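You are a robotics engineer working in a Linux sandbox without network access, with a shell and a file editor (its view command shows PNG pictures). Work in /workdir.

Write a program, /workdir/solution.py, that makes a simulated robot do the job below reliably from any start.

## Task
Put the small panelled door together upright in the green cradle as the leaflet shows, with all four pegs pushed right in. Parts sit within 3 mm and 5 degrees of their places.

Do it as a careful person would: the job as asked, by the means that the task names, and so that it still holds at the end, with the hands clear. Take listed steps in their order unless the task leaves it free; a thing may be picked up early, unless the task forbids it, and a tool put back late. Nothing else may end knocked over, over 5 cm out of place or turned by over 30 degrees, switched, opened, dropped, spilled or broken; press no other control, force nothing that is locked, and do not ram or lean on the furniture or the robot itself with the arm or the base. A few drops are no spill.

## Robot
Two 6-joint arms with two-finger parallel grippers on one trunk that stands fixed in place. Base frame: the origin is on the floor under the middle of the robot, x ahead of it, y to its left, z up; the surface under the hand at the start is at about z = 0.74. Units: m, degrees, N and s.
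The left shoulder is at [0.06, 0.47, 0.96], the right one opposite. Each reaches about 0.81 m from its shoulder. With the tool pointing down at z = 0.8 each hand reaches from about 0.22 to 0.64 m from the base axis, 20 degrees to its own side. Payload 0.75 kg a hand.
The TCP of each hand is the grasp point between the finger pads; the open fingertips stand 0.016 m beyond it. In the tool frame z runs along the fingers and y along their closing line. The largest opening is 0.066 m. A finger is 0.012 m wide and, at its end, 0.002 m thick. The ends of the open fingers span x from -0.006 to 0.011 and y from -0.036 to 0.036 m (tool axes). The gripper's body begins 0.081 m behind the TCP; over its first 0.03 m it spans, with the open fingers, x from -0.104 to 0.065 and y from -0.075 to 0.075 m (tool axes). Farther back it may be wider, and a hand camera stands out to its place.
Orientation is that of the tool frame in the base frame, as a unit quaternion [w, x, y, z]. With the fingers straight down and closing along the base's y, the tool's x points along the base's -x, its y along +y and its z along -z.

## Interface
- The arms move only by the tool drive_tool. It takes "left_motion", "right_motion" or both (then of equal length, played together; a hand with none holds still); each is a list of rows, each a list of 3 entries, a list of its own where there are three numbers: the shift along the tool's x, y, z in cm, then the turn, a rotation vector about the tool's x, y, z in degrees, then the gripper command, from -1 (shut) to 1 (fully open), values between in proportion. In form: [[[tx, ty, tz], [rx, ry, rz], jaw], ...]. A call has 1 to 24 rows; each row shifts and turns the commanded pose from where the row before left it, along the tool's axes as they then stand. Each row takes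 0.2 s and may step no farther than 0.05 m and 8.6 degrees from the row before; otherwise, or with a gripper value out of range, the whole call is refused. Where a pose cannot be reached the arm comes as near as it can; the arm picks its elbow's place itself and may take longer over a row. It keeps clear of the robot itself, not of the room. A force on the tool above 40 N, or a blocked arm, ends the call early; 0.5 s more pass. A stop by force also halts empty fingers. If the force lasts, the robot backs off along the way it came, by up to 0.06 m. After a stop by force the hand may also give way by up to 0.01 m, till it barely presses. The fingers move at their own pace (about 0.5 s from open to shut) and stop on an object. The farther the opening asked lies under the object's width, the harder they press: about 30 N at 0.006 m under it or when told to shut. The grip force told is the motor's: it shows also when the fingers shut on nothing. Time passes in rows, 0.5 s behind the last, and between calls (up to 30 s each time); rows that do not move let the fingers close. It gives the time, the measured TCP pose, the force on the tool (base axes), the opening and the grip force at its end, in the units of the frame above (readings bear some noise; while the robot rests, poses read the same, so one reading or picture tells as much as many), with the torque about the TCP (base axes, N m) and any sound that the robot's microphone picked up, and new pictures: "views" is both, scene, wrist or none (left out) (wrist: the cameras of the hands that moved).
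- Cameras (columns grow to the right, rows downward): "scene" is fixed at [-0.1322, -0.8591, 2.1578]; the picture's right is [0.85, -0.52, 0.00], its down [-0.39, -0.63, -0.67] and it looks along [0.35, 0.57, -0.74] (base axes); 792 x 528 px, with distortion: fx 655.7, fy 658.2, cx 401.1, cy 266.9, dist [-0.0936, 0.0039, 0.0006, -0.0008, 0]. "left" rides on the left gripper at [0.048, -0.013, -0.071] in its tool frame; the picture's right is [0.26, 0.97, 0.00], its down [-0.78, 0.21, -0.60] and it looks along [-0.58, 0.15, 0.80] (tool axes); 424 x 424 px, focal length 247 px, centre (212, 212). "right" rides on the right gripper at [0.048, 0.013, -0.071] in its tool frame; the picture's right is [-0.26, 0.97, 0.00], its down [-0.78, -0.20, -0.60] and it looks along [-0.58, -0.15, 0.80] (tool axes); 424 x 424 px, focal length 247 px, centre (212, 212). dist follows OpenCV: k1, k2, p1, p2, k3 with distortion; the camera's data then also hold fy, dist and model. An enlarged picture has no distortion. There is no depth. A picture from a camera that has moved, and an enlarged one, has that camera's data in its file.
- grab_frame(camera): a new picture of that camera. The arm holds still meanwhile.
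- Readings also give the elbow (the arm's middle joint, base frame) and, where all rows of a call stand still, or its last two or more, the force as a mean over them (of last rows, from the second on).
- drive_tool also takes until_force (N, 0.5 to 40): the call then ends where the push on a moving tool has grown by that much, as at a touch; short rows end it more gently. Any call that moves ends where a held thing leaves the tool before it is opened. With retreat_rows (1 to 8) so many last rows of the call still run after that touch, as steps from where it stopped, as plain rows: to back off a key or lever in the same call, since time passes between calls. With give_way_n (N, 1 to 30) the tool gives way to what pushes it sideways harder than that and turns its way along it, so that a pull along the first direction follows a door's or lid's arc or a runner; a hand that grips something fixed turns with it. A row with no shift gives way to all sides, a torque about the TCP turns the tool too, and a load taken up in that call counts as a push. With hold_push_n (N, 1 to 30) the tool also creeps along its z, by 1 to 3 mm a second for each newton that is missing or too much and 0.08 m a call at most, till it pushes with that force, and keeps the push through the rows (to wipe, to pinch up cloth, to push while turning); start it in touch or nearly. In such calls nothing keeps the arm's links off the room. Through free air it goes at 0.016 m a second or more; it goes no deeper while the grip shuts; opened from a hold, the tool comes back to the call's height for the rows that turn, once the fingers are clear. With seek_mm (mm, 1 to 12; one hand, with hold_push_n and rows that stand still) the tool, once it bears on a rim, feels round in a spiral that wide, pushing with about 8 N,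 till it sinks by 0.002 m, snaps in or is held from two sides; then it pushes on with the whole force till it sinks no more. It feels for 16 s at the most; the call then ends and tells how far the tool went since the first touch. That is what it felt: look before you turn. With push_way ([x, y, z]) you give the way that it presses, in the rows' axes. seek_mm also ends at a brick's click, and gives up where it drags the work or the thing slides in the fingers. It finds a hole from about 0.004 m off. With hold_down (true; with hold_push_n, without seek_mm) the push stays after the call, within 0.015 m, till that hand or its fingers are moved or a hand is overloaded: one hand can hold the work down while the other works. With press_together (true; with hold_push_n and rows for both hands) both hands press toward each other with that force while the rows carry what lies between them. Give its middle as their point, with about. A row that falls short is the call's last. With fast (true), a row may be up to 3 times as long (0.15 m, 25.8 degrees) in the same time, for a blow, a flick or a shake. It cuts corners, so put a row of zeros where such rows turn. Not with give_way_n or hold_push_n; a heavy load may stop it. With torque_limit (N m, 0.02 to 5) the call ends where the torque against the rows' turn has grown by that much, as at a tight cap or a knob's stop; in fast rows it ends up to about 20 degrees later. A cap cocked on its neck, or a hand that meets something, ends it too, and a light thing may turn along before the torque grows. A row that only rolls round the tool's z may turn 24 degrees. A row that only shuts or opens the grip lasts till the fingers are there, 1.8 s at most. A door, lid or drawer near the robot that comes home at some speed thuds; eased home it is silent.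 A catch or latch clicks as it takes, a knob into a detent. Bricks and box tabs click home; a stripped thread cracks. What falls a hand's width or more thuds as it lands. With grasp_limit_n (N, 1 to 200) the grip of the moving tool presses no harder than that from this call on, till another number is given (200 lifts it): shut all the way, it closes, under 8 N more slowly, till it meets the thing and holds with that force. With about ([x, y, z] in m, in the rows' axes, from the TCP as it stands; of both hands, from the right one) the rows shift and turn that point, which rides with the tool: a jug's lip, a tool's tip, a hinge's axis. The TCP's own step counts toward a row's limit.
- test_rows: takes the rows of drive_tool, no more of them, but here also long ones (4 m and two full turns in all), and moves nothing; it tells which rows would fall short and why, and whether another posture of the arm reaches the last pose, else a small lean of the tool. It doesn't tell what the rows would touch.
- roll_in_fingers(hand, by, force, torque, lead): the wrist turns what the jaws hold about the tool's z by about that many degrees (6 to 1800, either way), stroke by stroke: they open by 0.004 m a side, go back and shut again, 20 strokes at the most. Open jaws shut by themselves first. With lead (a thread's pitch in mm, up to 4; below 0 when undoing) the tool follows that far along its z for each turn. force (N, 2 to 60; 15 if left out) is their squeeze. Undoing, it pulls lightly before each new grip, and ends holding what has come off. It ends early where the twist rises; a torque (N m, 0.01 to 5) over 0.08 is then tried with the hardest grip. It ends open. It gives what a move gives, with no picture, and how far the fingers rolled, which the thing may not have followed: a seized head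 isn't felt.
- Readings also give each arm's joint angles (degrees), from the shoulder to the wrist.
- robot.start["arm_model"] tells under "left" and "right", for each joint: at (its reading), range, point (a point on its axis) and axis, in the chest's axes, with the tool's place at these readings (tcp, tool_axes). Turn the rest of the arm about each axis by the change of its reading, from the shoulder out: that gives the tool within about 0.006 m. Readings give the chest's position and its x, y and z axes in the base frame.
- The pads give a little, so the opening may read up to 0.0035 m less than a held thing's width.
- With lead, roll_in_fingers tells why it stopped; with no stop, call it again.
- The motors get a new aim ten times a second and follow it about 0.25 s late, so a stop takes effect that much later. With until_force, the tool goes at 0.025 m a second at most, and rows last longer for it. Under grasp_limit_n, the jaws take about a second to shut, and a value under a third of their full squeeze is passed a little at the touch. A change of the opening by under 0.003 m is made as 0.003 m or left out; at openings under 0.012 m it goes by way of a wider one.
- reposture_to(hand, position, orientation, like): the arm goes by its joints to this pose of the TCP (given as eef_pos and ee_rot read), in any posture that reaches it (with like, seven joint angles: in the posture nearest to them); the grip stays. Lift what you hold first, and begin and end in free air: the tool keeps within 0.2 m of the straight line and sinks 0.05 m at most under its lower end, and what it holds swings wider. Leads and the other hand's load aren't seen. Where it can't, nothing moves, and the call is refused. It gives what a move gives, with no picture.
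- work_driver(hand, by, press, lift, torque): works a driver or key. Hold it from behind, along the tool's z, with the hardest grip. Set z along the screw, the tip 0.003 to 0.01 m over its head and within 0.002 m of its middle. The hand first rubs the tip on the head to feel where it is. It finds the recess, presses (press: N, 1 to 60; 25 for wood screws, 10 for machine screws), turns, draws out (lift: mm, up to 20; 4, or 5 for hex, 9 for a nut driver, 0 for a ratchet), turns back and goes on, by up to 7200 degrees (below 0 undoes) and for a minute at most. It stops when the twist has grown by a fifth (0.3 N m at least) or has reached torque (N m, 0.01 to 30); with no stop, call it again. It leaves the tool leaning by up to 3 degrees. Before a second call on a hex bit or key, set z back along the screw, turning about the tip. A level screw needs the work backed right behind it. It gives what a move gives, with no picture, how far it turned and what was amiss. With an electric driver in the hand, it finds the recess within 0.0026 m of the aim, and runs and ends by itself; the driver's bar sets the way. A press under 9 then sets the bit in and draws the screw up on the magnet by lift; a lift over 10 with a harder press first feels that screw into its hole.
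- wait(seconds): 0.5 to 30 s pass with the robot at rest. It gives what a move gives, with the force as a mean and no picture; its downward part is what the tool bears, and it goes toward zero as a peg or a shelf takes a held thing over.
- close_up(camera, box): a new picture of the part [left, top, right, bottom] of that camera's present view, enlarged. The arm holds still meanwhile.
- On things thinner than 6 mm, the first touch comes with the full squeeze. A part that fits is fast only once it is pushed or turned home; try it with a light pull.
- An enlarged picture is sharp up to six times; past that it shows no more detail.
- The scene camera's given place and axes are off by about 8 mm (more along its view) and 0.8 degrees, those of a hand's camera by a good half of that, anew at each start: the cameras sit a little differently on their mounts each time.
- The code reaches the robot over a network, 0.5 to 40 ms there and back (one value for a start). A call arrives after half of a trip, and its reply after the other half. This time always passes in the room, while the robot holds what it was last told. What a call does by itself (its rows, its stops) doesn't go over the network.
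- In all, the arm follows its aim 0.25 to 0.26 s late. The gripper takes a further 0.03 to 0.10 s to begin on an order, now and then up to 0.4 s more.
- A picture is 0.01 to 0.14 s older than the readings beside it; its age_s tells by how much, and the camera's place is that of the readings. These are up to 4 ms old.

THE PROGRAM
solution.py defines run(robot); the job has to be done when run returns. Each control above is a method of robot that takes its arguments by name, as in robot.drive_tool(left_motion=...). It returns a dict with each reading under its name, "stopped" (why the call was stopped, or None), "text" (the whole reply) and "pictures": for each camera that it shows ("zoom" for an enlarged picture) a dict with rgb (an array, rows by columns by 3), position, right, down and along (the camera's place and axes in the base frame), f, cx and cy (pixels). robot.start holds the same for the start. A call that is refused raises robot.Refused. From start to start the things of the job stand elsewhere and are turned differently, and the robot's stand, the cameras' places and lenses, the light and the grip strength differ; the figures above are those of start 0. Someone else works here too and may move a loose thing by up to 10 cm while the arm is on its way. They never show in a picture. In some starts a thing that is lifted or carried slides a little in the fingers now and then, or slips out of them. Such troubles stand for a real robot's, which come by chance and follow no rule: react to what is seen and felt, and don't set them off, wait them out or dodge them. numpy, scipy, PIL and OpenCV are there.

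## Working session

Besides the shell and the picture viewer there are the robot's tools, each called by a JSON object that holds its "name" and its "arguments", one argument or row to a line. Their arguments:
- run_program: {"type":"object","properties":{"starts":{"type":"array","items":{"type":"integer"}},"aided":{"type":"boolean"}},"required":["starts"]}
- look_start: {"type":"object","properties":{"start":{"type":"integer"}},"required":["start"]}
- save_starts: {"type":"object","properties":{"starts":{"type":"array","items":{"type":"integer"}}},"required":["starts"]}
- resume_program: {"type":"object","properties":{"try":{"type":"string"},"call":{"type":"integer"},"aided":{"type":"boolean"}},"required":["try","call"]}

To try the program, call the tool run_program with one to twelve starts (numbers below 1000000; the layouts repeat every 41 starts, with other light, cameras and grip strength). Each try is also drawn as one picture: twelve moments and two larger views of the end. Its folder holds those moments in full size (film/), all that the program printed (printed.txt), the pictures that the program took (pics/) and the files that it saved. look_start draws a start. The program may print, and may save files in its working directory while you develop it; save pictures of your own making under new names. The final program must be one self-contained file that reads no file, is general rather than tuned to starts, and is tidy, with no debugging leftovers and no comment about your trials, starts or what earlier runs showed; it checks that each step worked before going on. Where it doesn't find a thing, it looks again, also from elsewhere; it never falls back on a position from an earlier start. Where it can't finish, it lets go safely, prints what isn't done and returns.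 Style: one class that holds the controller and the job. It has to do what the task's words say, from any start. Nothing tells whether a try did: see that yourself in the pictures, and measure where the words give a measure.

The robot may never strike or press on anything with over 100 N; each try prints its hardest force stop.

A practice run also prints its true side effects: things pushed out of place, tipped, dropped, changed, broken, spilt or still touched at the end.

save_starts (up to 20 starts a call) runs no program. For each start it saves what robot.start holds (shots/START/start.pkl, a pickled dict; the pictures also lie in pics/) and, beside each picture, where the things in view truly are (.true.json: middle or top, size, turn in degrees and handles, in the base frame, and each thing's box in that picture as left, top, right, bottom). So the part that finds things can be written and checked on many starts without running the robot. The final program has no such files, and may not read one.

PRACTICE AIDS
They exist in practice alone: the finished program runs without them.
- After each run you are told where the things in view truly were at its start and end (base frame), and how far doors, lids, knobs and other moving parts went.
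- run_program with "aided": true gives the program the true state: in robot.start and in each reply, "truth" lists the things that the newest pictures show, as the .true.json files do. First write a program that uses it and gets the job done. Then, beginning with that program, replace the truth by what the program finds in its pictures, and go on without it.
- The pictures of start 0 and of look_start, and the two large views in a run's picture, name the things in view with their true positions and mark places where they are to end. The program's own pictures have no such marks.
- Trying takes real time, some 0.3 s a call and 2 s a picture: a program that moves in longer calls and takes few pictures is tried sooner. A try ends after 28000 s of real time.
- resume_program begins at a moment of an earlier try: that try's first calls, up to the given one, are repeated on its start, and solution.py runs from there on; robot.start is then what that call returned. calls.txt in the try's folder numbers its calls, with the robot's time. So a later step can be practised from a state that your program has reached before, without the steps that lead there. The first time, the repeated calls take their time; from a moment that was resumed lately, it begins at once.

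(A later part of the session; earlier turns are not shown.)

```bash
cd /workdir/dev; cat src/e_see.py
```

```text
    # ------------------------------------------------------------ seeing

    def loosen(self, parts, doubt, about):
        """Adds doubt to the poses of parts, as one twist of the frame about that they all share."""
        carry = np.zeros((len(self.spread), 6))
        for part in parts:
            carry[part.slots] = adjoint(inv(part.pose) @ about)
        self.spread += carry @ np.diag(doubt ** 2) @ carry.T

    def allow_for_play(self):
        """After a touch, the cradle and all in it may have shifted, but the joints draw each part to its rest."""
        cradle, *door = [part for part in self.parts if part.fitted]
        carry = np.eye(len(self.spread))
        for part in door:
            if part.rest is not None:
                part.pose = part.pose @ motion(DRAW * twist_of(inv(part.pose) @ cradle.pose @ part.rest))
                carry[part.slots, part.slots] *= 1 - DRAW
                carry[part.slots, cradle.slots] = DRAW * adjoint(inv(part.pose) @ cradle.pose)
        self.spread = carry @ self.spread @ carry.T
        self.loosen([cradle, *door], six((0.6, 0.3, 0), (0, 0, 0.12)), cradle.pose)
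        self.loosen(door, six(0, (0, 0.3, 0)), cradle.pose @ shift(z=45))
        for part in door:
            self.loosen([part], PLAY[part.kind], part.pose)
        self.touched = False

    def suspect(self, part):
        """Allows for a part's having slid in the fingers or having been pushed."""
        if part.arm:
            self.loosen([part], six((5, 1, 5), (1.5, 6, 1.5)), self.tool(part.arm) @ shift(*FINGERTIP))
        elif part.kind == 'cradle':
            self.loosen([item for item in self.parts if item.fitted], six((8, 2, 0), (0, 0, 1)), part.pose)
        elif part.fitted:
            self.loosen([part], UPSET[part.kind], part.pose)
        else:
            self.loosen([part], 3 * part.shape.stride, part.pose @ shift(*part.shape.middle))

    def place_part(self, part, pose, doubt=None):
        """Sets a part's pose; with a doubt about its middle, all that was known of it before is forgotten."""
        part.pose = pose
        if part.arm:
            part.arm.grip = inv(self.tool(part.arm)) @ pose
        if doubt is not None:
            self.spread[part.slots, :] = self.spread[:, part.slots] = 0
            self.loosen([part], doubt + 1e-4, pose @ shift(*part.shape.middle))

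    def relabel(self, part, twin):
        """Describes a part by another frame of its own."""
        carry = adjoint(inv(twin))
        self.spread[part.slots, :] = carry @ self.spread[part.slots, :]
        self.spread[:, part.slots] = self.spread[:, part.slots] @ carry.T
        self.place_part(part, part.pose @ twin)

    def poses(self):
        return np.array([part.pose for part in self.parts])

    def marks(self, view, camera, poses, wanted=None, step=6):
        """The edge points that a camera should see on the parts, each in its part's own frame."""
        present = [part.number for part in self.parts if not part.lost or part.number in (wanted or ())]
        columns = []
        for k in wanted or present:
            points, directions, edge = outline(view, self.parts[k].shape, inv(camera) @ poses[k], step)
            columns.append((points, directions, np.full(len(edge), k), edge + 1000 * k, apply(poses[k], points)))
        points, directions, owner, edge, places = (np.concatenate(column) for column in zip(*columns))
        solids = np.concatenate([apply(poses[k], self.parts[k].shape.blocks) for k in present])
        seen = ~hidden(camera[:3, 3], places, solids)
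        seen[seen] = ~hidden(camera[:3, 3], places[seen], apply(camera, view.screens), 1.0)
        _, edge, counts = np.unique(edge[seen], return_inverse=True, return_counts=True)
        doubt = np.array([part.shape.doubt for part in self.parts])[owner[seen]]
        return Bag(points=points[seen], directions=directions[seen], places=places[seen], owner=owner[seen],
                   peers=counts[edge], doubt=doubt)

    def prominence(self, eye, poses, marks):
        """How surely each mark should show: an edge between two faces of one part may not."""
        weights = np.ones(len(marks.owner))
        for k in np.unique(marks.owner):
            own, origin = marks.owner == k, apply(inv(poses[k]), eye)
            rays = marks.points[own] - origin
            aside = 0.7 * unit(np.cross(rays, marks.directions[own]))
            on_part = [hidden(origin, origin + 3 * (rays + side), self.parts[k].shape.blocks) for side in (aside, -aside)]
            weights[own] = np.where(on_part[0] & on_part[1], 0.3, 1)
        return weights

    def measure(self, view, camera, first, poses, marks, radius):
        """How far each mark lies from an edge of the picture, and how that changes with every pose."""
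        to_view = inv(camera) @ poses[marks.owner]
        points = np.einsum('nij,nj->ni', to_view[:, :3, :3], marks.points) + to_view[:, :3, 3]
        normals = image_normals(points, np.einsum('nij,nj->ni', to_view[:, :3, :3], marks.directions))
        scale = view.f / points[:, 2]
        radii = np.clip(radius * scale, 1.5 + radius / 2, 14)
        offsets, found = find_edges(view, project(view, points), normals, radii)
        push = np.column_stack([normals, -(normals * points[:, :2]).sum(1) / points[:, 2]]) * scale[:, None]
        own = np.einsum('ni,nij->nj', push, to_view[:, :3, :3])
        slopes = np.zeros((len(points), len(poses) + 1, 6))
        slopes[np.arange(len(points)), marks.owner] = np.column_stack([own, np.cross(marks.points, own)])
        to_first = inv(first) @ camera
        push = push @ to_first[:3, :3].T
        slopes[:, -1] = -np.column_stack([push, np.cross(apply(to_first, points), push)])
        shared = 0.15 ** 2 + (marks.doubt * scale) ** 2
        return (slopes.reshape(len(points), -1), offsets, found / (0.35 ** 2 + marks.peers * shared),
                np.sqrt((0.25 * radii) ** 2 + 3 * shared), marks.owner)

    def first_guess(self, views, turns, camera, doubt):
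        """Twists for all parts and the camera that bring the doubtful ones near what the pictures show."""
        poses, change = self.poses(), np.zeros((len(self.parts) + 1, 6))
        if np.sqrt(np.trace(doubt[3:, 3:])) * views[0].f > 3:
            marks = self.marks(views[0], camera @ turns[0], poses)
            if len(marks.owner) > 20:
                directions = np.einsum('nij,nj->ni', poses[marks.owner, :3, :3], marks.directions)
                change[-1] = hunt(views[0], marks.places, directions,
                                  lambda twists: inv(camera @ motion(twists) @ turns[0]), doubt, self.random, 5000)
        for part in self.parts:
            spread = self.spread[part.slots, part.slots]
            if not part.lost and np.diag(spread) @ np.repeat([1, norm(part.shape.hull).max() ** 2 / 3], 3) > 6:
                choices = [(self.marks(view, eye, poses, [part.number], 3), view, eye)
                           for view, eye in zip(views, camera @ motion(change[-1]) @ turns)]
                marks, view, eye = max(choices, key=lambda choice: min(len(choice[0].owner), 120))
                if len(marks.owner) > 20:
                    change[part.number] = hunt(view, marks.points, marks.directions,
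                                               lambda twists: inv(eye) @ part.pose @ motion(twists), spread, self.random)
        return change

    def fit(self, views, camera, doubt):
        """Fits the camera and all parts to pictures taken from one place. Nothing is stored yet.

        The first picture's camera is expected at camera, with the covariance doubt.
        """
        before = np.concatenate([self.poses(), [camera]])
        spread = np.pad(self.spread, (0, 6))
        spread[-6:, -6:] = doubt
        turns = np.array([inv(views[0].reported) @ view.reported for view in views])
        prior, change = np.linalg.inv(spread), self.first_guess(views, turns, camera, doubt)
        for stage, radius in enumerate((3, 2, 1.3, 0.9, 0.6, 0.4)):
            poses = before @ motion(change)
            if stage in (0, 2):
                marks = [self.marks(view, eye, poses[:-1]) for view, eye in zip(views, poses[-1] @ turns)]
            columns = [self.measure(view, eye, poses[-1], poses[:-1], some, radius)
                       for view, eye, some in zip(views, poses[-1] @ turns, marks) if len(some.owner)]
            if not columns:
                return Bag(quality=0, counts=np.zeros(len(self.parts)), support=np.zeros(len(self.parts)))
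            slopes, offsets, weights, widths, owner = (np.concatenate(column) for column in zip(*columns))
            step = np.zeros(change.size)
            for _ in range(4):
                trust = weights / (1 + ((offsets - slopes @ step) / widths) ** 2) ** 2
                knowledge = slopes.T @ (slopes * trust[:, None]) + prior
                step = np.linalg.solve(knowledge, slopes.T @ (trust * offsets) - prior @ change.ravel())
            change += step.reshape(-1, 6)
        expected = np.concatenate([self.prominence(poses[-1, :3, 3], poses, some) for some in marks])
        shown = expected * (weights > 0) * (abs(offsets - slopes @ step) < 1.4 * widths)
        counts, shown, expected = (np.bincount(owner, each, len(self.parts)) for each in (None, shown, expected))
        return Bag(poses=before @ motion(change), spread=np.linalg.inv(knowledge), counts=counts,
                   quality=shown.sum() / (expected.sum() + 6), support=shown / (expected + 1e-9))

    def fit_boldly(self, views, result, doubt, parts):
        """Improves a fit by letting those of some parts move far that the pictures don't bear out.

        A part that rests in its rack or in the door is moved only for a clear gain.
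        """
        needed = {part.number: result.support[part.number] + (0.3 if part.rest is not None else 0.12) for part in parts}
        weak = [part for part in parts if result.counts[part.number] >= 10 and needed[part.number] < 0.85]
        while weak:
            known = self.spread.copy()
            for part in weak:
                self.suspect(part)
            attempt, self.spread = self.fit(views, result.poses[-1], doubt), known
            better = [part for part in weak if attempt.quality > result.quality
                      and attempt.support[part.number] > max(0.55, needed[part.number])]
            if len(better) == len(weak):
                return attempt
            weak = better
        return result

    def adopt(self, views, result):
        self.spread = result.spread[:-6, :-6].copy()
        for part, pose, support, count in zip(self.parts, result.poses, result.support, result.counts):
            self.place_part(part, pose)
            part.support = support if count >= 10 else None
            if count >= 40:
                part.missed = 0 if support > 0.6 else part.missed + (support < 0.35)
        self.place_views(views, result.poses[-1])

    @staticmethod
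    def place_views(views, camera):
        for view in views:
            view.camera = camera @ inv(views[0].reported) @ view.reported

    def pictures(self, name, camera=None, windows=()):
        """A new picture and close-ups of it, each with the arms' blocks that may hide things, in its own frame."""
        views = [view_of(self.robot.grab_frame(camera=name)['pictures'][name])]
        views += [view_of(self.robot.close_up(camera=name, box=window)['pictures']['zoom']) for window in windows]
        self.place_views(views, self.base @ views[0].reported if camera is None else camera)
        blocks = np.concatenate([self.body(arm, loaded=False)[:4 if arm.name == name else None] for arm in self.arms])
        for view in views:
            view.screens = apply(inv(view.camera), blocks)
        return views

    def look(self, arm, spots=(), field=70, focus=()):
        """Takes a picture and close-ups, field mm across, of spots; tells whether they could be made out."""
        if self.touched:
            self.allow_for_play()
        camera, windows = self.tool(arm) @ self.lens(arm), []
        for spot in apply(inv(camera), np.reshape(spots, (-1, 3))):
            half = int(np.clip(field / 2 * WRIST.f / spot[2], 36, 150))
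            u, v = np.clip(project(WRIST, spot), half, WRIST.size - half).astype(int).tolist()
            windows.append([u - half, v - half, u + half, v + half])
        arm.views = self.pictures(arm.name, camera, windows)
        return self.make_out(arm, arm.views, focus)

    def make_out(self, arm, views, focus):
        """Updates all that a hand's pictures show. The parts in focus may have moved, the first one far."""
        camera = self.tool(arm) @ self.lens(arm)
        slopes = np.array([twist_of(inv(camera) @ self.tool(arm, model=model) @ self.lens(arm, model))
                           for model in arm.model + np.diag(MODEL_DOUBT * 1e-4)]).T / (MODEL_DOUBT * 1e-4)
        doubt = slopes @ arm.spread @ slopes.T + np.diag(six(0.5, 0.1) ** 2)
        fresh, wide = len(arm.sightings) <= 5, np.diag(six(6, 1.5) ** 2)
        result = self.fit(views, camera, doubt + fresh * wide)
        if result.quality < 0.8 if fresh else result.quality < 0.55 and result.counts[:2].sum() > 100:
            attempt = self.fit(views, camera, doubt + (1 + fresh) * wide)
            result = attempt if attempt.quality > result.quality + (0.04 if fresh else 0.15) else result
        result = self.fit_boldly(views, result, doubt, [*focus, self.parts[1]])
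        if result.quality < 0.55:
            return False
        known = self.spread.copy()
        self.adopt(views, result)
        may_slide = focus and focus[0].rest is None and (focus[0].fitted or focus[0].arm and focus[0].kind != 'peg')
        slide = self.slide_of(focus[0], views) if may_slide else 0
        if abs(slide) > 1.5:
            self.spread = known
            self.place_part(focus[0], focus[0].pose @ shift(*slide * focus[0].shape.axis), six(0.8, 0.5))
            result = self.fit(views, result.poses[-1], doubt)
            self.adopt(views, result)
        if result.counts[:2].sum() > 80:
            spread = result.spread[-6:, -6:] + np.diag(six(0.2, 0.04) ** 2)
            arm.sightings.append((arm.q, result.poses[-1], np.linalg.inv(np.linalg.cholesky(spread))))
            self.calibrate(arm)
        return True

    def sees(self, arm, focus, spots=(), field=70):
        """Looks, and tells whether the pictures bear out the pose of the first part in focus."""
        return self.look(arm, spots, field, focus) and (focus[0].support or 0) > 0.45

    def viewpoint(self, arm, spots, heading, dip, distance=190, roll=None, keep_clear=()):
        """Joint angles from which the hand's camera sees spots, as nearly along a direction as it can, or None."""
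        spots, count = np.reshape(spots, (-1, 3)), 2500
        scatter = self.random.normal(size=(3, count)) * self.random.uniform(0.2, 1.6, count)
        headings, dips = heading + 25 * scatter[0], np.clip(dip + 20 * scatter[1], -10, 89)
        distances, rolls = distance * np.exp(0.4 * abs(scatter[2]) - 0.1), self.random.uniform(-180, 180, count)
        cameras = (shift(*spots.mean(0)) @ turn(Z, headings) @ turn(Y, 90 + dips) @ turn(Z, rolls + 90)
                   @ shift(z=-distances) @ turn(X, -self.random.uniform(12, 30, count)))
        tools = cameras @ inv(self.lens(arm))
        q = self.joints(arm, tools)
        costs = (((headings - heading) * np.cos(np.radians(dip)) / 12) ** 2 + ((dips - dip) / 15) ** 2
                 + (1.73 * distances / distance) ** 2 + norm((q - arm.q) * JOINT_LEVER) / 500
                 + (0 if roll is None else ((rolls - roll) / 15) ** 2))
        reachable = np.flatnonzero(self.headroom(arm, tools) > 2)
        order = reachable[np.argsort(costs[reachable])]
        others = np.concatenate([self.things(), self.body(self.other(arm))])
        fixed, margin = np.concatenate([others, *keep_clear]), 22 if len(arm.sightings) > 2 else 55
        for some in np.array_split(order, len(order) // 40 + 1):
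            for k in some[clearance(self.body(arm, q[some]), fixed, margin) >= margin]:
                eye = cameras[k, :3, 3]
                targets = spots + 28 * unit(eye - spots)
                if not hidden(eye, targets, np.concatenate([others, self.body(arm, q[k])[:4]]), 3).any():
                    return q[k]
        return None

    def face(self, arm, spots, heading, dip, distance=190, roll=None, keep_clear=()):
        """Sends an empty hand to look at spots from its own side; tells whether it got there."""
        self.set_jaw(arm, FULL_OPENING)
        q = self.viewpoint(arm, spots, -heading * arm.side, dip, distance, roll, keep_clear)
        return q is not None and self.move(arm, q)

    # ------------------------------------------------------------ weighing one pose against another

    def unexplained(self, views, part, toll=0.1):
        """The views with the edges masked out that belong to anything but one part."""
        others = [item.number for item in self.parts if item is not part and not item.lost]
        results = []
        for view in views:
            mask = np.ones(view.size[::-1], np.float32)
            places = self.marks(view, view.camera, self.poses(), others, 2).places
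            u, v = np.clip(np.rint(project(view, apply(inv(view.camera), places))), 0, view.size - 1).astype(int).T
            mask[v, u] = 0
            results.append(Bag(**{**vars(view), 'maps': {}, 'toll': toll, 'mask': cv2.erode(mask, np.ones((5, 5)))}))
        return results

    def evidence(self, part, pose, views, slides=None):
        """How strongly views speak for a pose of a part or, by its crosswise edges, for each of some slides.

        Edges that fall together count once, and crosswise ones not at all close to other things,
        where a part may only pass out of sight.
        """
        poses, things = self.poses(), self.things([part])
        poses[part.number] = pose
        tries = pose @ shift(*np.outer(part.shape.axis, [0] if slides is None else slides))
        total = np.zeros(len(tries))
        for view in views:
            marks, to_view = self.marks(view, view.camera, poses, [part.number], 3), inv(view.camera)
            used = np.flatnonzero((abs(marks.directions @ part.shape.axis) < 0.5) | (slides is None))
            if slides is not None:
                others = np.concatenate([things, apply(view.camera, view.screens)])
                used = used[~hidden(view.camera[:3, 3], marks.places[used], others, 3.5)]
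            used = used[np.unique(project(view, apply(to_view, marks.places[used])) // 4, True, axis=0)[1]]
            if len(used):
                total += len(used) * match(view, marks.points[used], marks.directions[used], to_view @ tries, 1)
        return total

    def slide_of(self, part, views):
        """How far a part is seen to lie along its length from where it is thought to be."""
        views, coarse, fine = self.unexplained(views, part), np.arange(-28, 29, 4), np.arange(-2, 2, 0.25)
        scores = np.concatenate([self.evidence(part, part.pose @ shift(*slide * part.shape.axis), views, fine)
                                 for slide in coarse])
        slides = (coarse[:, None] + fine).ravel()
        best = slides[scores.argmax()]
        if scores.max() < 1.5 * max(scores[abs(slides) < 1.2].max(), 0) + 6:
            return 0
        here, there = (self.evidence(part, part.pose @ shift(*slide * part.shape.axis), views)[0] for slide in (0, best))
        return best if there > here + 4 else 0

    def turn_round(self, part, views, margin):
        """Turns a part's pose end for end or side for side if views speak for that; tells whether they did."""
        views, middle = self.unexplained(views, part), shift(*part.shape.middle)
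        flips = [middle @ flip @ inv(middle) for flip in (np.eye(4), turn(X, 180), turn(Y, 180), turn(Z, 180))]
        scores = np.array([self.evidence(part, part.pose @ flip, views)[0] for flip in flips])
        if part.kind in ('panel', 'muntin', 'peg') or scores.max() <= scores[0] + margin:
            return False
        self.relabel(part, flips[scores.argmax()])
        return True
```

```bash
cd /workdir/dev; cat src/f_start.py src/g_plan.py
```

```text
    # ------------------------------------------------------------ getting to know the place

    def clear_the_view(self):
        """Lifts both hands and takes them to their own sides."""
        for arm in self.arms:
            tool = self.tool(arm)
            self.glide(arm, shift(min(0, 300 - tool[X, 3]), 0, max(0, 1120 - tool[Z, 3])) @ tool, 25)
            self.get_in_step(arm, self.rest_joints(arm))

    def find_board(self, view):
        """Seeks the green cradle in a picture and checks the whole kit around it; tells whether it is there."""
        hue, saturation, value = cv2.split(cv2.cvtColor(cv2.blur(view.rgb, (3, 3)), cv2.COLOR_RGB2HSV))
        green = (hue > 30) & (hue < 95) & (saturation > 35) & (value > 15)
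        _, labels, stats, _ = cv2.connectedComponentsWithStats(green.astype(np.uint8))
        for label in 1 + np.argsort(-stats[1:, cv2.CC_STAT_AREA])[:4]:
            rays = np.column_stack([(np.argwhere(labels == label)[:, ::-1] - view.centre) / view.f,
                                    np.ones(stats[label, cv2.CC_STAT_AREA])]) @ view.reported[:3, :3].T
            eye = view.reported[:3, 3]
            spots = (eye + rays * (TABLE_HEIGHT + 65 - eye[2]) / rays[:, 2:])[:, :2]
            centre, sides, angle = cv2.minAreaRect(spots.astype(np.float32))
            if not 150 < max(sides) < 450:
                continue
            yaw = (angle + (90 if sides[0] > sides[1] else 0) + 90) % 180 - 90
            self.base = inv(shift(*centre, TABLE_HEIGHT + 19) @ turn(Z, yaw))
            camera = self.base @ view.reported
            carry = adjoint(inv(camera))
            result = self.fit([view], camera, carry @ np.diag(six((12, 20, 15), (0.8, 0.8, 4)) ** 2) @ carry.T)
            if result.quality > 0.6:
                found = view.reported @ inv(result.poses[-1])
                sight = found[:3, 3] - eye
                place = eye + sight * (TABLE_HEIGHT + 19 - eye[2]) / sight[2]
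                self.base = inv(shift(*place) @ turn(Z, np.degrees(twist_of(found)[5])))
                return True
        return False

    def locate_kit(self):
        """Finds the board in the scene picture, or else with the hands' cameras."""
        if self.find_board(*self.pictures('scene')):
            return True
        for arm, heading, dip in itertools.product(self.arms, (-45, -15, -75), (45, 60)):
            camera = shift(200, -80 * arm.side, 260) @ turn(Z, heading * arm.side) @ turn(Y, 105 + dip) @ turn(Z, 90)
            self.get_in_step(arm, inverse(camera @ inv(arm.mount)))
            found = self.find_board(*self.pictures(arm.name))
            self.get_in_step(arm, self.rest_joints(arm))
            if found:
                return True
        return False

    def survey(self, arm):
        """Looks at the kit from all round until the arm's own errors are known; gives the views."""
        tour = [((-50, 90, 20), 30, 60, 0, 330), ((-30, 150, 50), 0, 40, -30, 300), ((-20, 220, 40), -15, 60, 70, 280),
                ((-50, 60, 20), 40, 75, -90, 240), ((-40, 20, 40), 80, 55, 170, 240), ((0, 60, 60), 80, 25, 20, 220),
                ((-20, 60, 50), 20, 20, 0, 220)]
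        views = []
        for number, ((x, y, z), heading, dip, roll, distance) in enumerate(tour * 2):
            if number >= len(tour) and len(arm.sightings) >= len(tour) - 1:
                break
            if self.face(arm, (x, y * arm.side, z), heading, dip, distance, roll * arm.side) and self.look(arm):
                views += arm.views
        self.park(arm)
        ensure(len(arm.sightings) >= 5, f"the {arm.name} hand's camera can't make out the kit")
        return views

    def shade(self, part, views):
        """How light the upper half of a standing panel looks against the pictures that show it."""
        values = []
        for heading in (30, 0, 60, -20, 80):
            points = apply(part.pose, grid([0], (-12, 0, 12), (80, 100, 120)).T)
            for view in views:
                pixels = project(view, apply(inv(view.camera), points))
                others = np.concatenate([self.things([part]), apply(view.camera, view.screens)])
                shown = ((pixels > 0) & (pixels < view.size - 1)).all(1)
                u, v = np.rint(pixels[shown & ~hidden(view.camera[:3, 3], points, others, 2)]).astype(int).T
                values.extend(view.image[v, u].mean(1) - np.median(view.image))
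            if len(values) >= 6:
                return np.median(values)
            arm = self.arms[int(apply(inv(self.base), points[0])[Y] < 0)]
            views = arm.views if self.face(arm, points[4], heading, 30, 280) and self.look(arm) else []
        raise Setback('a panel is not to be seen')

    # ------------------------------------------------------------ finding a part again

    def examine(self, part, mates=(), wanted=1):
        """Looks closely at a part that no hand holds, until wanted sides show it; tells whether it is there."""
        shape, views, shown, missed = part.shape, [], 0, 0
        reach = shape.axis * max(0, shape.size.max() / 2 - 25)
        near = self.arms[int(apply(inv(self.base) @ part.pose, shape.middle)[Y] < 0)]
        for arm, heading in ((near, 55), (self.other(near), 55), (near, 10), (near, 90), (self.other(near), 10)):
            spots = apply(part.pose, shape.middle + np.unique([reach, -reach], axis=0))
            dip = 25 if part.fitted or spots[:, Z].max() > 90 else 50
            if not self.face(arm, spots.mean(0), heading, dip, 150 + 0.3 * shape.size.max()):
                continue
            if self.sees(arm, [part, *mates], spots) and (
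                    part.fitted or self.evidence(part, part.pose, self.unexplained(arm.views, part, 0.3))[0] > 0):
                views += arm.views
                shown += 1
                self.turn_round(part, views, 0 if wanted > 1 else SURE_MARGIN)
            elif part.support is not None:
                missed += 1
            if shown == wanted or missed == 2:
                break
        return shown > 0 and missed < 2

    def resting_poses(self, part, spot, stance, count):
        """Random poses near a spot in which a part lies on what is there or leans against it."""
        def cells(points):
            return np.moveaxis(np.clip(points[..., :2] / 4 + 200, 0, 399).astype(int), -1, 0)

        heights, shape = np.full((400, 400), -19.0), part.shape
        for block in self.things([part]):
            under = tuple(map(slice, cells(block.min(0) + 3), cells(block.max(0) + 1)))
            heights[under] = np.maximum(heights[under], block[:, Z].max())
        x, y = self.random.normal(spot[:2], 100, (count, 2)).T
        pitch = 75 * self.random.uniform(-1.2, 1, count).clip(0) ** 2
        bank = self.random.normal(0, 20, count) * (self.random.random(count) < 0.15)
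        poses = shift(x, y) @ turn(Z, self.random.uniform(0, 360, count)) @ turn(Y, pitch) @ turn(X, bank) @ stance
        corners = shape.hull.reshape(-1, 3) - shape.middle
        probes = apply(poses, [shape.middle + corners * (1 - share * shape.axis) for share in (0, 0.5, 1)])
        poses[:, Z, 3] += (heights[tuple(cells(probes))] - probes[..., Z]).max((1, 2))
        return poses

    def climb(self, part, views, typical, batches):
        """Picks from batches of poses, which show a part much as a typical one does, those that fit views best."""
        shape, to_view = part.shape, inv(views[0].camera) @ typical
        points, directions, _ = outline(views[0], shape, to_view, 2)
        shown = self.random.permutation(np.flatnonzero(~hidden(inv(to_view)[:3, 3], points, shape.blocks)))
        if len(shown) < 10:
            return []

        def scores(poses, blur, count):
            return sum(match(view, points[shown[:count]], directions[shown[:count]], inv(view.camera) @ poses, blur)
                       for view in views)

        def best_by_place(poses, merit, count):
            poses = poses[np.argsort(-merit)]
            firsts = np.unique(apply(poses, shape.middle) // (4 + shape.size.max() / 15), True, axis=0)[1]
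            return poses[np.sort(firsts)[:count]]

        coarse, middle = 2 if shape.rods else 4, shift(*shape.middle)
        poses = np.concatenate([best_by_place(batch, scores(batch, coarse, 36), 60) for batch in batches])
        for blur, size, keep in ((coarse, coarse, 100), (coarse, 2, 60), (2, 2, 40), (2, 1, 25), (1, 0.6, 15)):
            steps = self.random.normal(size=(len(poses), 12000 // len(poses), 6)) * size * shape.stride
            tries = poses[:, None] @ middle @ motion(steps * np.linspace(0, 1.3, steps.shape[1])[:, None]) @ inv(middle)
            merit = scores(tries.reshape(-1, 4, 4), blur, 90).reshape(len(poses), -1)
            poses = best_by_place(tries[np.arange(len(poses)), merit.argmax(1)], merit.max(1), keep)
        return list(poses)

    def likely_poses(self, part, views, spot, anchors):
        """The best few poses for a part that lies near a spot or stands near one of some anchor poses."""
        views, shape, found = self.unexplained(views, part), part.shape, []
        for stance in stances(part.kind):
            found += self.climb(part, views, shift(*spot) @ stance,
                                (self.resting_poses(part, spot, stance, 40000) for _ in range(8)))
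        for anchor in anchors:
            steps = self.random.normal(size=(3, 10000, 6)) * six((3, 20, 20), (12, 4, 4)) * [[[0.05]], [[0.3]], [[1]]]
            found += self.climb(part, views, anchor, anchor @ motion(steps))
        merit = [self.evidence(part, pose, views)[0] for pose in found]
        best = []
        for k in np.argsort(merit)[::-1]:
            if merit[k] > 0.06 * shape.size.max() * len(views) and all(
                    norm(apply(found[k], shape.middle) - apply(pose, shape.middle)) > 20 for pose in best):
                best.append(found[k])
        return best[:3]

    def find(self, part, seat):
        """Seeks a part that is not where it was, first near there and then all over the table."""
        part.lost, part.fitted, self.touched = True, False, True
        last = apply(part.pose, part.shape.middle)
        for spot in SEARCH_SPOTS[np.argsort(norm((SEARCH_SPOTS - last)[:, :2] * (1.5, 1)))]:
            views = []
            for arm in self.arms:
                self.park(self.other(arm))
                for heading in (5, 80):
                    if self.face(arm, spot, heading, 60, 270):
                        self.look(arm)
                        views += arm.views
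            for pose in self.likely_poses(part, views, spot, [part.rack, seat]) if views else ():
                part.lost = False
                self.place_part(part, pose, 2 * part.shape.stride)
                if self.examine(part, wanted=2):
                    return
                part.lost = True
        raise Setback(f'the {part.kind} is nowhere to be seen')

    # ------------------------------------------------------------ choosing a grip

    @staticmethod
    def spins(part):
        """The turns about its upright after which a part looks the same."""
        return turn(Z, np.arange(0, 360, {'peg': 22.5, 'stile': 360}.get(part.kind, 180)))

    @staticmethod
    def flips(part):
        """The ways up in which a part looks the same."""
        middle = shift(*part.shape.middle)
        return middle @ turn(X, np.array([0, 180] if part.kind in ('panel', 'muntin') else [0])) @ inv(middle)

    def lift_height(self, part):
        """How far a part must rise to be free of its rack or its joints."""
        heights = np.arange(0, 200, 4.0)
        gaps = clearance(apply(shift(z=heights) @ part.pose, part.shape.hull), self.things([part]), 6)
        return heights[np.argmax(gaps >= 6)] + 4

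    def rate(self, arm, part, tools, width, strokes, spare):
        """The costs of taking or leaving a part with given tool poses; infinite where that can't be done.

        The part must be able to make the strokes from there, and the fingers to open by spare on each side.
        """
        costs, some, fixed = np.zeros(len(tools)), np.arange(len(tools)), self.things([part])
        room, gaps = np.full(len(tools), np.inf), np.full(len(tools), 8.0)
        stations = [(np.eye(4), shift(z=-back), width + 2 * spare) for back in (0, BACK_OFF / 2, BACK_OFF)]
        stations += [(stroke, np.eye(4), width) for stroke in strokes]
        for stroke, back, _ in stations:
            room[some] = np.minimum(room[some], self.headroom(arm, stroke @ tools[some] @ back))
            some = some[room[some] > 1]
        q = self.joints(arm, tools[some])
        costs[some] = (4 / (room[some] + 1) + abs(q[:, 3]) / 200 + (q[:, 5] / 200) ** 2
                       + (np.maximum(0, 55 - q[:, 2]) / 18) ** 2)
        for stroke, back, opening in stations:
            blocks = self.body(arm, self.joints(arm, stroke @ tools[some] @ back), opening, False)[:, :-1]
            gaps[some] = np.minimum(gaps[some], clearance(blocks, fixed, 8))
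            some = some[gaps[some] > 0.8]
        return np.where((room > 1) & (gaps > 0.8), costs + 3 / (gaps + 0.5), np.inf)

    def rate_grips(self, arm, part, families, poses, strokes, spare, extra=0.0):
        """For every grip of a part: its cost at the best of some poses of the part, and that pose's number."""
        costs = np.concatenate([
            self.rate(arm, part, (poses[:, None] @ family.tools).reshape(-1, 4, 4), family.width, strokes, spare)
            .reshape(len(poses), -1) for family in families], 1) + np.reshape(extra, (-1, 1))
        return costs.min(0), costs.argmin(0)

    def rate_taking(self, arm, part, families):
        """For every grip: the cost of taking a part with it, and the frame of the part that it then refers to."""
        if part.arm:
            costs = np.concatenate([np.full(len(family.tools), 0 if family is families[-1] and arm.part else np.inf)
                                    for family in families])
            return costs, np.tile(np.eye(4), (len(costs), 1, 1))
        twins = self.spins(part) if part.kind == 'peg' else self.flips(part)[:1 if part.pose[Z, Z] > 0.7 else 2]
        costs, best = self.rate_grips(arm, part, families, part.pose @ twins, [shift(z=self.lift_height(part))],
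                                      TAKING_SPARE)
        return costs, twins[best]

    def rate_leaving(self, arm, step, families):
        """For every grip: the cost of fitting a part with it, the part's spin and the height of letting go."""
        part, spins = step.part, self.spins(step.part)
        way = np.array([part.pose, step.seat()]) if step.engaged else step.seat() @ np.array(step.way)
        costs = []
        for lift in step.releases:
            leaving = way[-1] @ shift(z=lift)
            costs.append(self.rate_grips(arm, part, families, leaving @ spins, way[:-1] @ inv(leaving), LEAVING_SPARE))
        costs, spin = np.swapaxes(costs, 0, 1)
        costs = costs + np.sqrt(step.releases)[:, None] * step.reluctance
        best = costs.argmin(0)
        twins = spins[spin[best, np.arange(len(best))].astype(int)]
        tips = apply(twins @ np.concatenate([family.tools for family in families]), FINGERTIP)
        unsuited = np.concatenate([np.full(len(family.tools), step.width not in (None, family.width))
                                   for family in families]) * (4 if step.engaged else 25)
        costs = costs.min(0) + unsuited + (norm(tips[:, :2]) / 25) ** 2 + abs(tips[:, Z]) / 60
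        return costs, twins, np.array(step.releases)[best]

    def plan(self, step, whim):
        """Chooses who takes a part and who fits it, with which grips, and where it changes hands.

        Random costs of up to whim vary the choice. A plan without a twin only moves the part to a better place.
        """
        part, families = step.part, list(GRIPS[step.part.kind])
        if part.arm:
            about = motion(self.random.normal(size=(20, 6)) * six(0.7, 0.5))
            families.append(Bag(tools=inv(part.arm.grip) @ about, width=part.arm.width, costs=np.ones(len(about))))
        tools = np.concatenate([family.tools for family in families])
        widths = np.concatenate([np.full(len(family.tools), family.width) for family in families])
        own = np.concatenate([family.costs for family in families]) + self.random.uniform(0, whim, len(tools))
        leaving = [self.rate_leaving(arm, step, families) for arm in self.arms]
        taking = [(np.zeros(len(tools)), last) if step.engaged else self.rate_taking(arm, part, families)
                  for arm, (_, last, _) in zip(self.arms, leaving)]
        plans = []
        for arm, (take, first), (leave, last, lift) in zip(self.arms, taking, leaving):
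            k = np.argmin(take + own + leave)
            plans.append(Bag(cost=take[k] + own[k] + leave[k], holds=[(arm, first[k] @ tools[k], widths[k])],
                             twin=last[k] @ inv(first[k]), lift=lift[k]))
            k = np.argmin(take + own)
            plans.append(Bag(cost=np.inf if step.engaged else take[k] + own[k] + DETOUR_COST, twin=None,
                             holds=[(arm, first[k] @ tools[k], widths[k])]))
        for giver, (take, first), (leave, last, lift) in zip(self.arms, taking, leaving[::-1]):
            hope = (take + own).min() + (leave + own).min() + HANDOVER_COST
            if part.kind != 'peg' and not step.engaged and hope < min(plan.cost for plan in plans):
                cost, i, j, meeting = self.plan_meeting(giver, part, tools, widths, take + own, leave + own)
                plans.append(Bag(cost=cost + HANDOVER_COST, meeting=meeting @ inv(first[i]),
                                 twin=last[j] @ inv(first[i]), lift=lift[j],
                                 holds=[(giver, first[i] @ tools[i], widths[i]),
                                        (self.other(giver), first[i] @ tools[j], widths[j])]))
        return min(plans, key=lambda plan: plan.cost)

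    def plan_meeting(self, giver, part, tools, widths, take, leave):
        """The cheapest pair of grips that two hands can have on a part at once, and a pose to meet at."""
        taker = self.other(giver)
        givers, takers = (np.argsort(costs)[:min(count, np.isfinite(costs).sum())]
                          for costs, count in ((take, 700), (leave, 24)))

        def hands(arm, some):
            blocks = np.array([hand_blocks(arm.side, width + 2 * TAKING_SPARE) for width in widths[some]])
            return np.concatenate([np.einsum('nij,nbcj->nbci', poses[:, :3, :3], blocks) + poses[:, None, None, :3, 3]
                                   for poses in (tools[some], tools[some] @ shift(z=-BACK_OFF))], 1)

        giving = hands(giver, givers)
        gaps = np.array([clearance(giving, taking, 40) for taking in hands(taker, takers)]).T
        pairs = np.where(gaps > 12, take[givers, None] + leave[takers] + 60 / (gaps + 1), np.inf)
        keep = np.argsort(pairs.min(1))[:120]
        givers, pairs, count, fixed = givers[keep], pairs[keep], 700, self.things([part])
        places = self.random.normal((-135, apply(self.base, (350, 0, 0))[Y], 220), (40, 60, 55), (count, 3))
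        leans = self.random.normal(0, 18, (2, count)) * self.random.choice((1, 1, 3), count)
        meetings = (shift(*places.T) @ turn(X, leans[0]) @ turn(Y, leans[1])
                    @ turn(Z, self.random.uniform(0, 360, count)) @ shift(*-part.shape.middle))
        exposure = np.where(clearance(apply(meetings, part.shape.hull), fixed, 30) < 30, np.inf,
                            ((places[:, X] + 100) / 60) ** 2 + places[:, Z] / 200 + norm(leans.T) / 60)
        strain = []
        for arm, some in ((giver, givers), (taker, takers)):
            poses = meetings @ tools[some, None]
            room = np.minimum(self.headroom(arm, poses), self.headroom(arm, poses @ shift(z=-60)))
            roll = abs(self.joints(arm, poses)[..., 5])
            strain.append(np.where(room > 3, 12 / np.maximum(room, 1) + roll / 300, np.inf))
        costs = (pairs[..., None] + strain[0][:, None] + strain[1] + exposure).reshape(-1, count)
        for k in np.argsort(costs.min(0))[:min(250, np.isfinite(costs.min(0)).sum())]:
            i, j = np.unravel_index(costs[:, k].argmin(), pairs.shape)
            bodies = [self.body(arm, self.joints(arm, meetings[k] @ tools[n] @ shift(z=np.array([0, -60]))),
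                                widths[n] + 2 * TAKING_SPARE, False)
                      for arm, n in ((giver, givers[i]), (taker, takers[j]))]
            if (clearance(np.concatenate(bodies), fixed, 25).min() >= 25
                    and clearance(bodies[0], bodies[1][0], 12).min() >= 12):
                return costs[:, k].min(), givers[i], takers[j], meetings[k]
        return np.inf, 0, 0, np.eye(4)
```

```bash
cd /workdir/dev; cat src/h_hand.py
```

```text
    # ------------------------------------------------------------ taking, handing over and letting go

    def stand_off(self, arm, tool, width, part):
        """Goes to a place in front of a grip, as far back and with the fingers as wide open as there is room for."""
        narrow, fixed = width + 2 * TAKING_SPARE, self.things([part])
        for back, opening in ((70, FULL_OPENING), (45, FULL_OPENING), (60, narrow), (BACK_OFF, narrow)):
            tools = tool @ shift(z=np.linspace(-back, -BACK_OFF, 3))
            q = self.joints(arm, tools)
            if (self.headroom(arm, tools).min() > 1 and clearance(self.body(arm, q, narrow), fixed, 4).min() >= 4
                    and clearance(self.body(arm, q[:1], opening), self.things(), 10)[0] >= 10):
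                break
        self.set_jaw(arm, opening)
        ensure(self.move(arm, q[0]), f'there is no way to the {part.kind}')

    def take(self, arm, part, grip, width):
        """Looks at a part, closes in, shuts the fingers on it and checks that they hold it."""
        self.stand_off(arm, part.pose @ grip, width, part)
        if part.arm:
            self.suspect(part)
        ensure(self.sees(arm, [part], apply(part.pose @ grip, FINGERTIP), 90), f'the {part.kind} is not in its place')
        opening = width + 2 * (LEAVING_SPARE if part.fitted else TAKING_SPARE)
        self.set_jaw(arm, opening)
        goal, arm.width = part.pose @ grip, width
        for back, pace in ((BACK_OFF * 0.7, 8), (0, 3)):
            self.glide(arm, goal @ shift(z=-back), pace)
            self.settle(arm, goal @ shift(z=-back), six(1.5 if back else 0.8, 0.6), FINGERTIP, 2 if back else 4)
        tips = self.tool(arm) @ shift(*FINGERTIP)
        misfit = twist_of(inv(tips) @ goal @ shift(*FINGERTIP))
        if norm(misfit[:3]) < 4:
            self.set_jaw(arm, 0)
        if not width - 3.5 < arm.opening < width + 1.5:
            self.back_off(arm, opening)
            self.suspect(part)
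            raise Setback(f'the fingers missed the {part.kind}')
        if part.arm:
            part.arm.part = None
        self.touched |= part.fitted
        part.arm, arm.part, part.fitted, part.rest = arm, part, False, None
        seated = shift(*FINGERTIP) @ motion(misfit * [1, 0, 1, 0, 1, 0]) @ shift(*-FINGERTIP)
        self.place_part(part, self.tool(arm) @ seated @ inv(grip), six(0.01, 0.01))
        self.loosen([part], six((0.8, 0.4, 0.8), (0.8, 0.8, 0.6)), tips)

    def back_off(self, arm, opening):
        self.set_jaw(arm, opening)
        self.glide(arm, self.tool(arm) @ shift(z=-BACK_OFF), 3)

    def let_go(self, arm):
        if arm.part:
            arm.part.arm, arm.part = None, None
        self.back_off(arm, arm.width + 2 * LEAVING_SPARE)

    def fetch(self, step, plan):
        """Brings a part into the hand that is to fit it."""
        part, arm = step.part, plan.holds[0][0]
        if not part.arm:
            heights = self.lift_height(part) + np.array([16, 8, 0])
            self.take(arm, part, *plan.holds[0][1:])
            if not step.engaged:
                goals = shift(z=heights) @ self.tool(arm)
                self.glide(arm, goals[np.argmax(np.append(self.headroom(arm, goals[:-1]) > 1, True))], 3, touching=True)
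        if len(plan.holds) > 1:
            ensure(self.move(arm, self.joints(arm, plan.meeting @ inv(arm.grip))), 'the hands cannot meet')
            self.take(plan.holds[1][0], part, *plan.holds[1][1:])
            self.back_off(arm, arm.width + 2 * TAKING_SPARE)
            self.park(arm)
        if plan.twin is not None:
            self.relabel(part, inv(plan.twin))

    def put_down(self, arm):
        """Lays the held part on a free place of the board, near its middle."""
        part, count = arm.part, 8000
        step = {'peg': 15, 'panel': 180}.get(part.kind, 90)
        x, y = self.random.normal((-110, apply(self.base, (350, 0, 0))[Y]), (30, 110), (count, 2)).T
        pitch, bank = self.random.normal(0, 30, (2, count)) * (self.random.random((2, count)) < 0.3)
        poses = (shift(x, y) @ turn(Z, self.random.uniform(0, 360, count)) @ turn(Y, pitch)
                 @ turn(X, bank + step * self.random.integers(0, 24, count)) @ stances(part.kind)[0])
        poses[:, Z, 3] -= apply(poses, part.shape.hull)[..., Z].min((1, 2))
        hulls, fixed = apply(poses, part.shape.hull), self.things([part])
        free = (clearance(hulls, fixed[fixed[..., Z].max(1) > 1], 18) >= 18) & (hulls[..., X].min((1, 2)) > -215)
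        lifts = 1 + self.random.exponential(8, count)
        tools = shift(z=lifts) @ poses @ inv(arm.grip)
        costs = np.full(count, np.inf)
        costs[free] = self.rate(arm, part, tools[free], arm.width, [shift(z=30)], LEAVING_SPARE)
        fall = lifts + apply(poses, part.shape.middle)[:, Z]
        k = np.argmin(costs + fall / 2 + norm(np.column_stack([x - x.mean(), y - y.mean()])) / 40)
        ensure(np.isfinite(costs[k]) and self.move(arm, self.joints(arm, shift(z=30) @ tools[k])),
               f'there is no room to put the {part.kind} down')
        self.glide(arm, tools[k], 3)
        self.let_go(arm)
        self.place_part(part, poses[k], six(3, 3))

    def drag(self, part):
        """Draws a loose part toward open space, with shut fingertips pressed on its top."""
        shape, fixed = part.shape, self.things([part])
        hull, middle = apply(part.pose, shape.hull), apply(part.pose, shape.middle)
        ways = apply(turn(Z, self.random.uniform(0, 360, 60)), (18, 0, 0))
        gaps = clearance(hull + ways[:, None, None], fixed[fixed[..., Z].max(1) > hull[..., Z].min() + 3], 15)
        way = ways[np.argmax(gaps - norm((middle + ways - (-110, 0, 0)) * (1, 0.3, 0)) / 5)]
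        top = apply(part.pose, shape.middle + (shape.hull - shape.middle) * (1 - shape.axis))[..., Z].max()
        spin, lean = grid(np.arange(0, 360, 15), (-25, -10, 0, 10, 25))
        tools = shift(*middle[:2], top - 4) @ turn(Z, spin) @ turn(Y, 180 + lean) @ shift(*-FINGERTIP)
        costs = np.array([self.rate(arm, part, shift(z=6) @ tools, 0, [shift(*way)], 0) for arm in self.arms])
        number, k = np.unravel_index(np.argmin(costs + abs(lean) / 20), costs.shape)
        arm = self.arms[number]
        ensure(np.isfinite(costs[number, k]) and self.move(arm, self.joints(arm, tools[k] @ shift(z=-60))),
               f'the {part.kind} is out of reach')
        self.set_jaw(arm, 0)
        for goal in (tools[k], shift(*way) @ tools[k], shift(*way) @ tools[k] @ shift(z=-60)):
            self.glide(arm, goal, 3, touching=True)
        self.set_jaw(arm, FULL_OPENING)
        self.place_part(part, shift(*0.7 * way) @ part.pose, 5 * shape.stride)

    # ------------------------------------------------------------ fitting

    def watch(self, arm, spots, heading, dip, poses):
        """Sends the free hand to where it sees spots and stays clear of the held part going through poses."""
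        tools = np.array(poses) @ inv(arm.grip)
        swept = self.body(arm, self.joints(arm, np.concatenate([tools, tools[-1:] @ shift(z=-BACK_OFF)])))
        ensure(self.face(self.other(arm), spots[:1] * 2 + spots, heading, dip, keep_clear=list(swept)),
               'the free hand cannot get a view of the joint')
        self.spots = spots

    def inspect(self, arm, field=70):
        """Lets the cameras measure the held part against those that it is to meet; tells whether they see it."""
        seen = self.sees(self.other(arm), [arm.part, *self.mates], self.spots, field)
        if seen and arm.part.kind in ('panel', 'top rail'):
            self.look(arm, self.spots[:1], field)
        return seen

    def steer(self, arm, pose, tolerance, lead=ORIGIN, pace=3.0, rounds=3, touching=False):
        """Leads the held part to a pose, with most care for its point lead."""
        goal, point = pose @ inv(arm.grip), apply(arm.grip, lead)
        if abs(self.error(self.tool(arm), goal, point) / tolerance).max() > 5:
            self.glide(arm, goal, pace, point, touching)
        self.settle(arm, goal, tolerance, point, rounds, touching)

    def sweep(self, arm, lead, reach, way):
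        """Rubs the held part to and fro with the wrist, which has the least friction, while the arm presses on."""
        slopes = self.slopes(arm, apply(arm.grip, lead))
        weights = 1 / six(np.where(way, 3, 0.3), np.where(way, 0.2, 0.8))
        phase = np.linspace(0, 2 * np.pi, 21)[1:, None]
        beats = self.random.permutation([1, 2, 3])[[0, 1, 2, 2, 2, 2]]
        wanted = reach * np.sin(phase * beats) * self.random.choice((-1, 1), 6)
        turns = np.linalg.lstsq(np.vstack([slopes[:, 3:] * weights[:, None], np.eye(3)]),
                                np.vstack([(wanted * weights).T, np.zeros((3, len(phase)))]), rcond=None)[0].T
        turns += np.tanh(turns / 0.05) * arm.slack[3:, 2]
        self.send(arm, arm.aim + np.pad(turns, ((0, 0), (3, 0))))

    def enter(self, arm, rim, reach=0, lead=ORIGIN, way=(0, 0, -1), tries=3, guided=False, care=0.5):
        """Presses the held part lightly where it would stand on a rim, and feels about until it sinks in.

        The pose at the rim is given by a function. A guided part is already in its joint and needs no aiming.
        """
        way = np.array(way, float)
        tolerance = six(np.where(way, 1.2, care), 0.4)

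        def depth():
            return (apply(arm.part.pose, lead) - apply(rim(), lead)) @ way

        for attempt in range(tries):
            if attempt:
                self.steer(arm, shift(*-2.5 * way) @ rim(), 2 * tolerance, lead, rounds=1)
                self.inspect(arm)
            if depth() >= 1.5:
                return
            if attempt or not guided:
                self.steer(arm, shift(*-2 * way) @ rim(), tolerance, lead, rounds=1 if guided else 3)
                self.note('hover', arm, rim(), lead)
            goal, point = shift(*3.5 * way) @ rim() @ inv(arm.grip), apply(arm.grip, lead)
            if depth() < -6 or guided and not attempt:
                self.glide(arm, goal, 2, point, True)
            else:
                self.nudge(arm, goal, tolerance, point, True)
            self.note('press', arm, rim(), lead)
            if 0.3 < depth() < 1.5:
                self.nudge(arm, shift(*way) @ goal, tolerance, point, True)
                self.note('press', arm, rim(), lead)
            for growth in (0.7, 1, 1.5):
                if depth() < 1.5 and np.any(reach):
                    self.sweep(arm, lead, reach * growth, way)
                    self.note('sweep', arm, rim(), lead)
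            if depth() >= 1.5:
                return
        raise Setback(f'the {arm.part.kind} does not go into its joint')

    def approach(self, arm, step, spots, heading, dip):
        """Brings the held part close to its joint in two stages, measuring it at each."""
        part, grip = arm.part, arm.grip
        way = [part.pose, step.seat()] if step.engaged else step.seat() @ np.array(step.way)
        self.watch(arm, spots, heading, dip, way)
        if not step.engaged:
            self.suspect(part)
            ensure(self.inspect(arm, 110), f'the {part.kind} is not to be seen in the hand')
            ensure(not self.turn_round(part, self.other(arm).views, SURE_MARGIN), f'the {part.kind} is the wrong way round')
            slid = twist_of(shift(*-FINGERTIP) @ arm.grip @ inv(grip) @ shift(*FINGERTIP))
            ensure(abs(slid / six(4, 4)).max() < 1, f'the {part.kind} slid in the fingers')
            self.steer(arm, step.seat() @ step.way[1], six(1.5, 0.5))
        ensure(self.inspect(arm), f'the {part.kind} is not to be seen in the hand')

    def lower(self, arm, step, lift, slack=1.8, pushes=(0, 2, 4)):
        """Takes the held part the rest of the way, to within slack of lift; if it sticks, pushes on and rubs it."""
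        step.engaged, way = True, -np.rint(step.seat()[:3, Z])
        for number, push in enumerate(pushes):
            self.steer(arm, step.seat() @ shift(z=lift - push), six(np.where(way, 0.8, 3), 1), ORIGIN, 1.5, 2, push > 0)
            if number:
                self.sweep(arm, ORIGIN, six(np.where(way, 0, 1.2), 0), way)
            self.note('lowered', arm, step.seat() @ shift(z=lift), ORIGIN)
            self.touched = True
            self.inspect(arm)
            if self.offset(step)[Z] < lift + slack:
                return
            if self.offset(step)[Z] > lift + 12:
                break
        raise Setback(f'the {arm.part.kind} sticks in its joint')

    def aim_to_drop(self, arm, pose, tolerance, lead=ORIGIN, touching=False):
        """Holds the part right over its joint, so that it falls in when it is let go."""
        for _ in range(4):
            self.steer(arm, pose(), tolerance, lead, 1.5, 4, touching)
            self.touched = True
            self.inspect(arm)
            self.note('aimed', arm, pose(), lead)
            if abs(self.error(arm.part.pose, pose(), lead) / tolerance).max() < 1.2:
                return

    def withdraw(self, arm, step):
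        """Takes the held part back out along the way that it came."""
        height = (inv(step.seat()) @ arm.part.pose)[Z, 3]
        for way in step.way[::-1]:
            if way[Z, 3] > height - 2:
                self.steer(arm, step.seat() @ way, six(2, 1), rounds=1)
        self.touched = True

    def note(self, *a):
        pass
```

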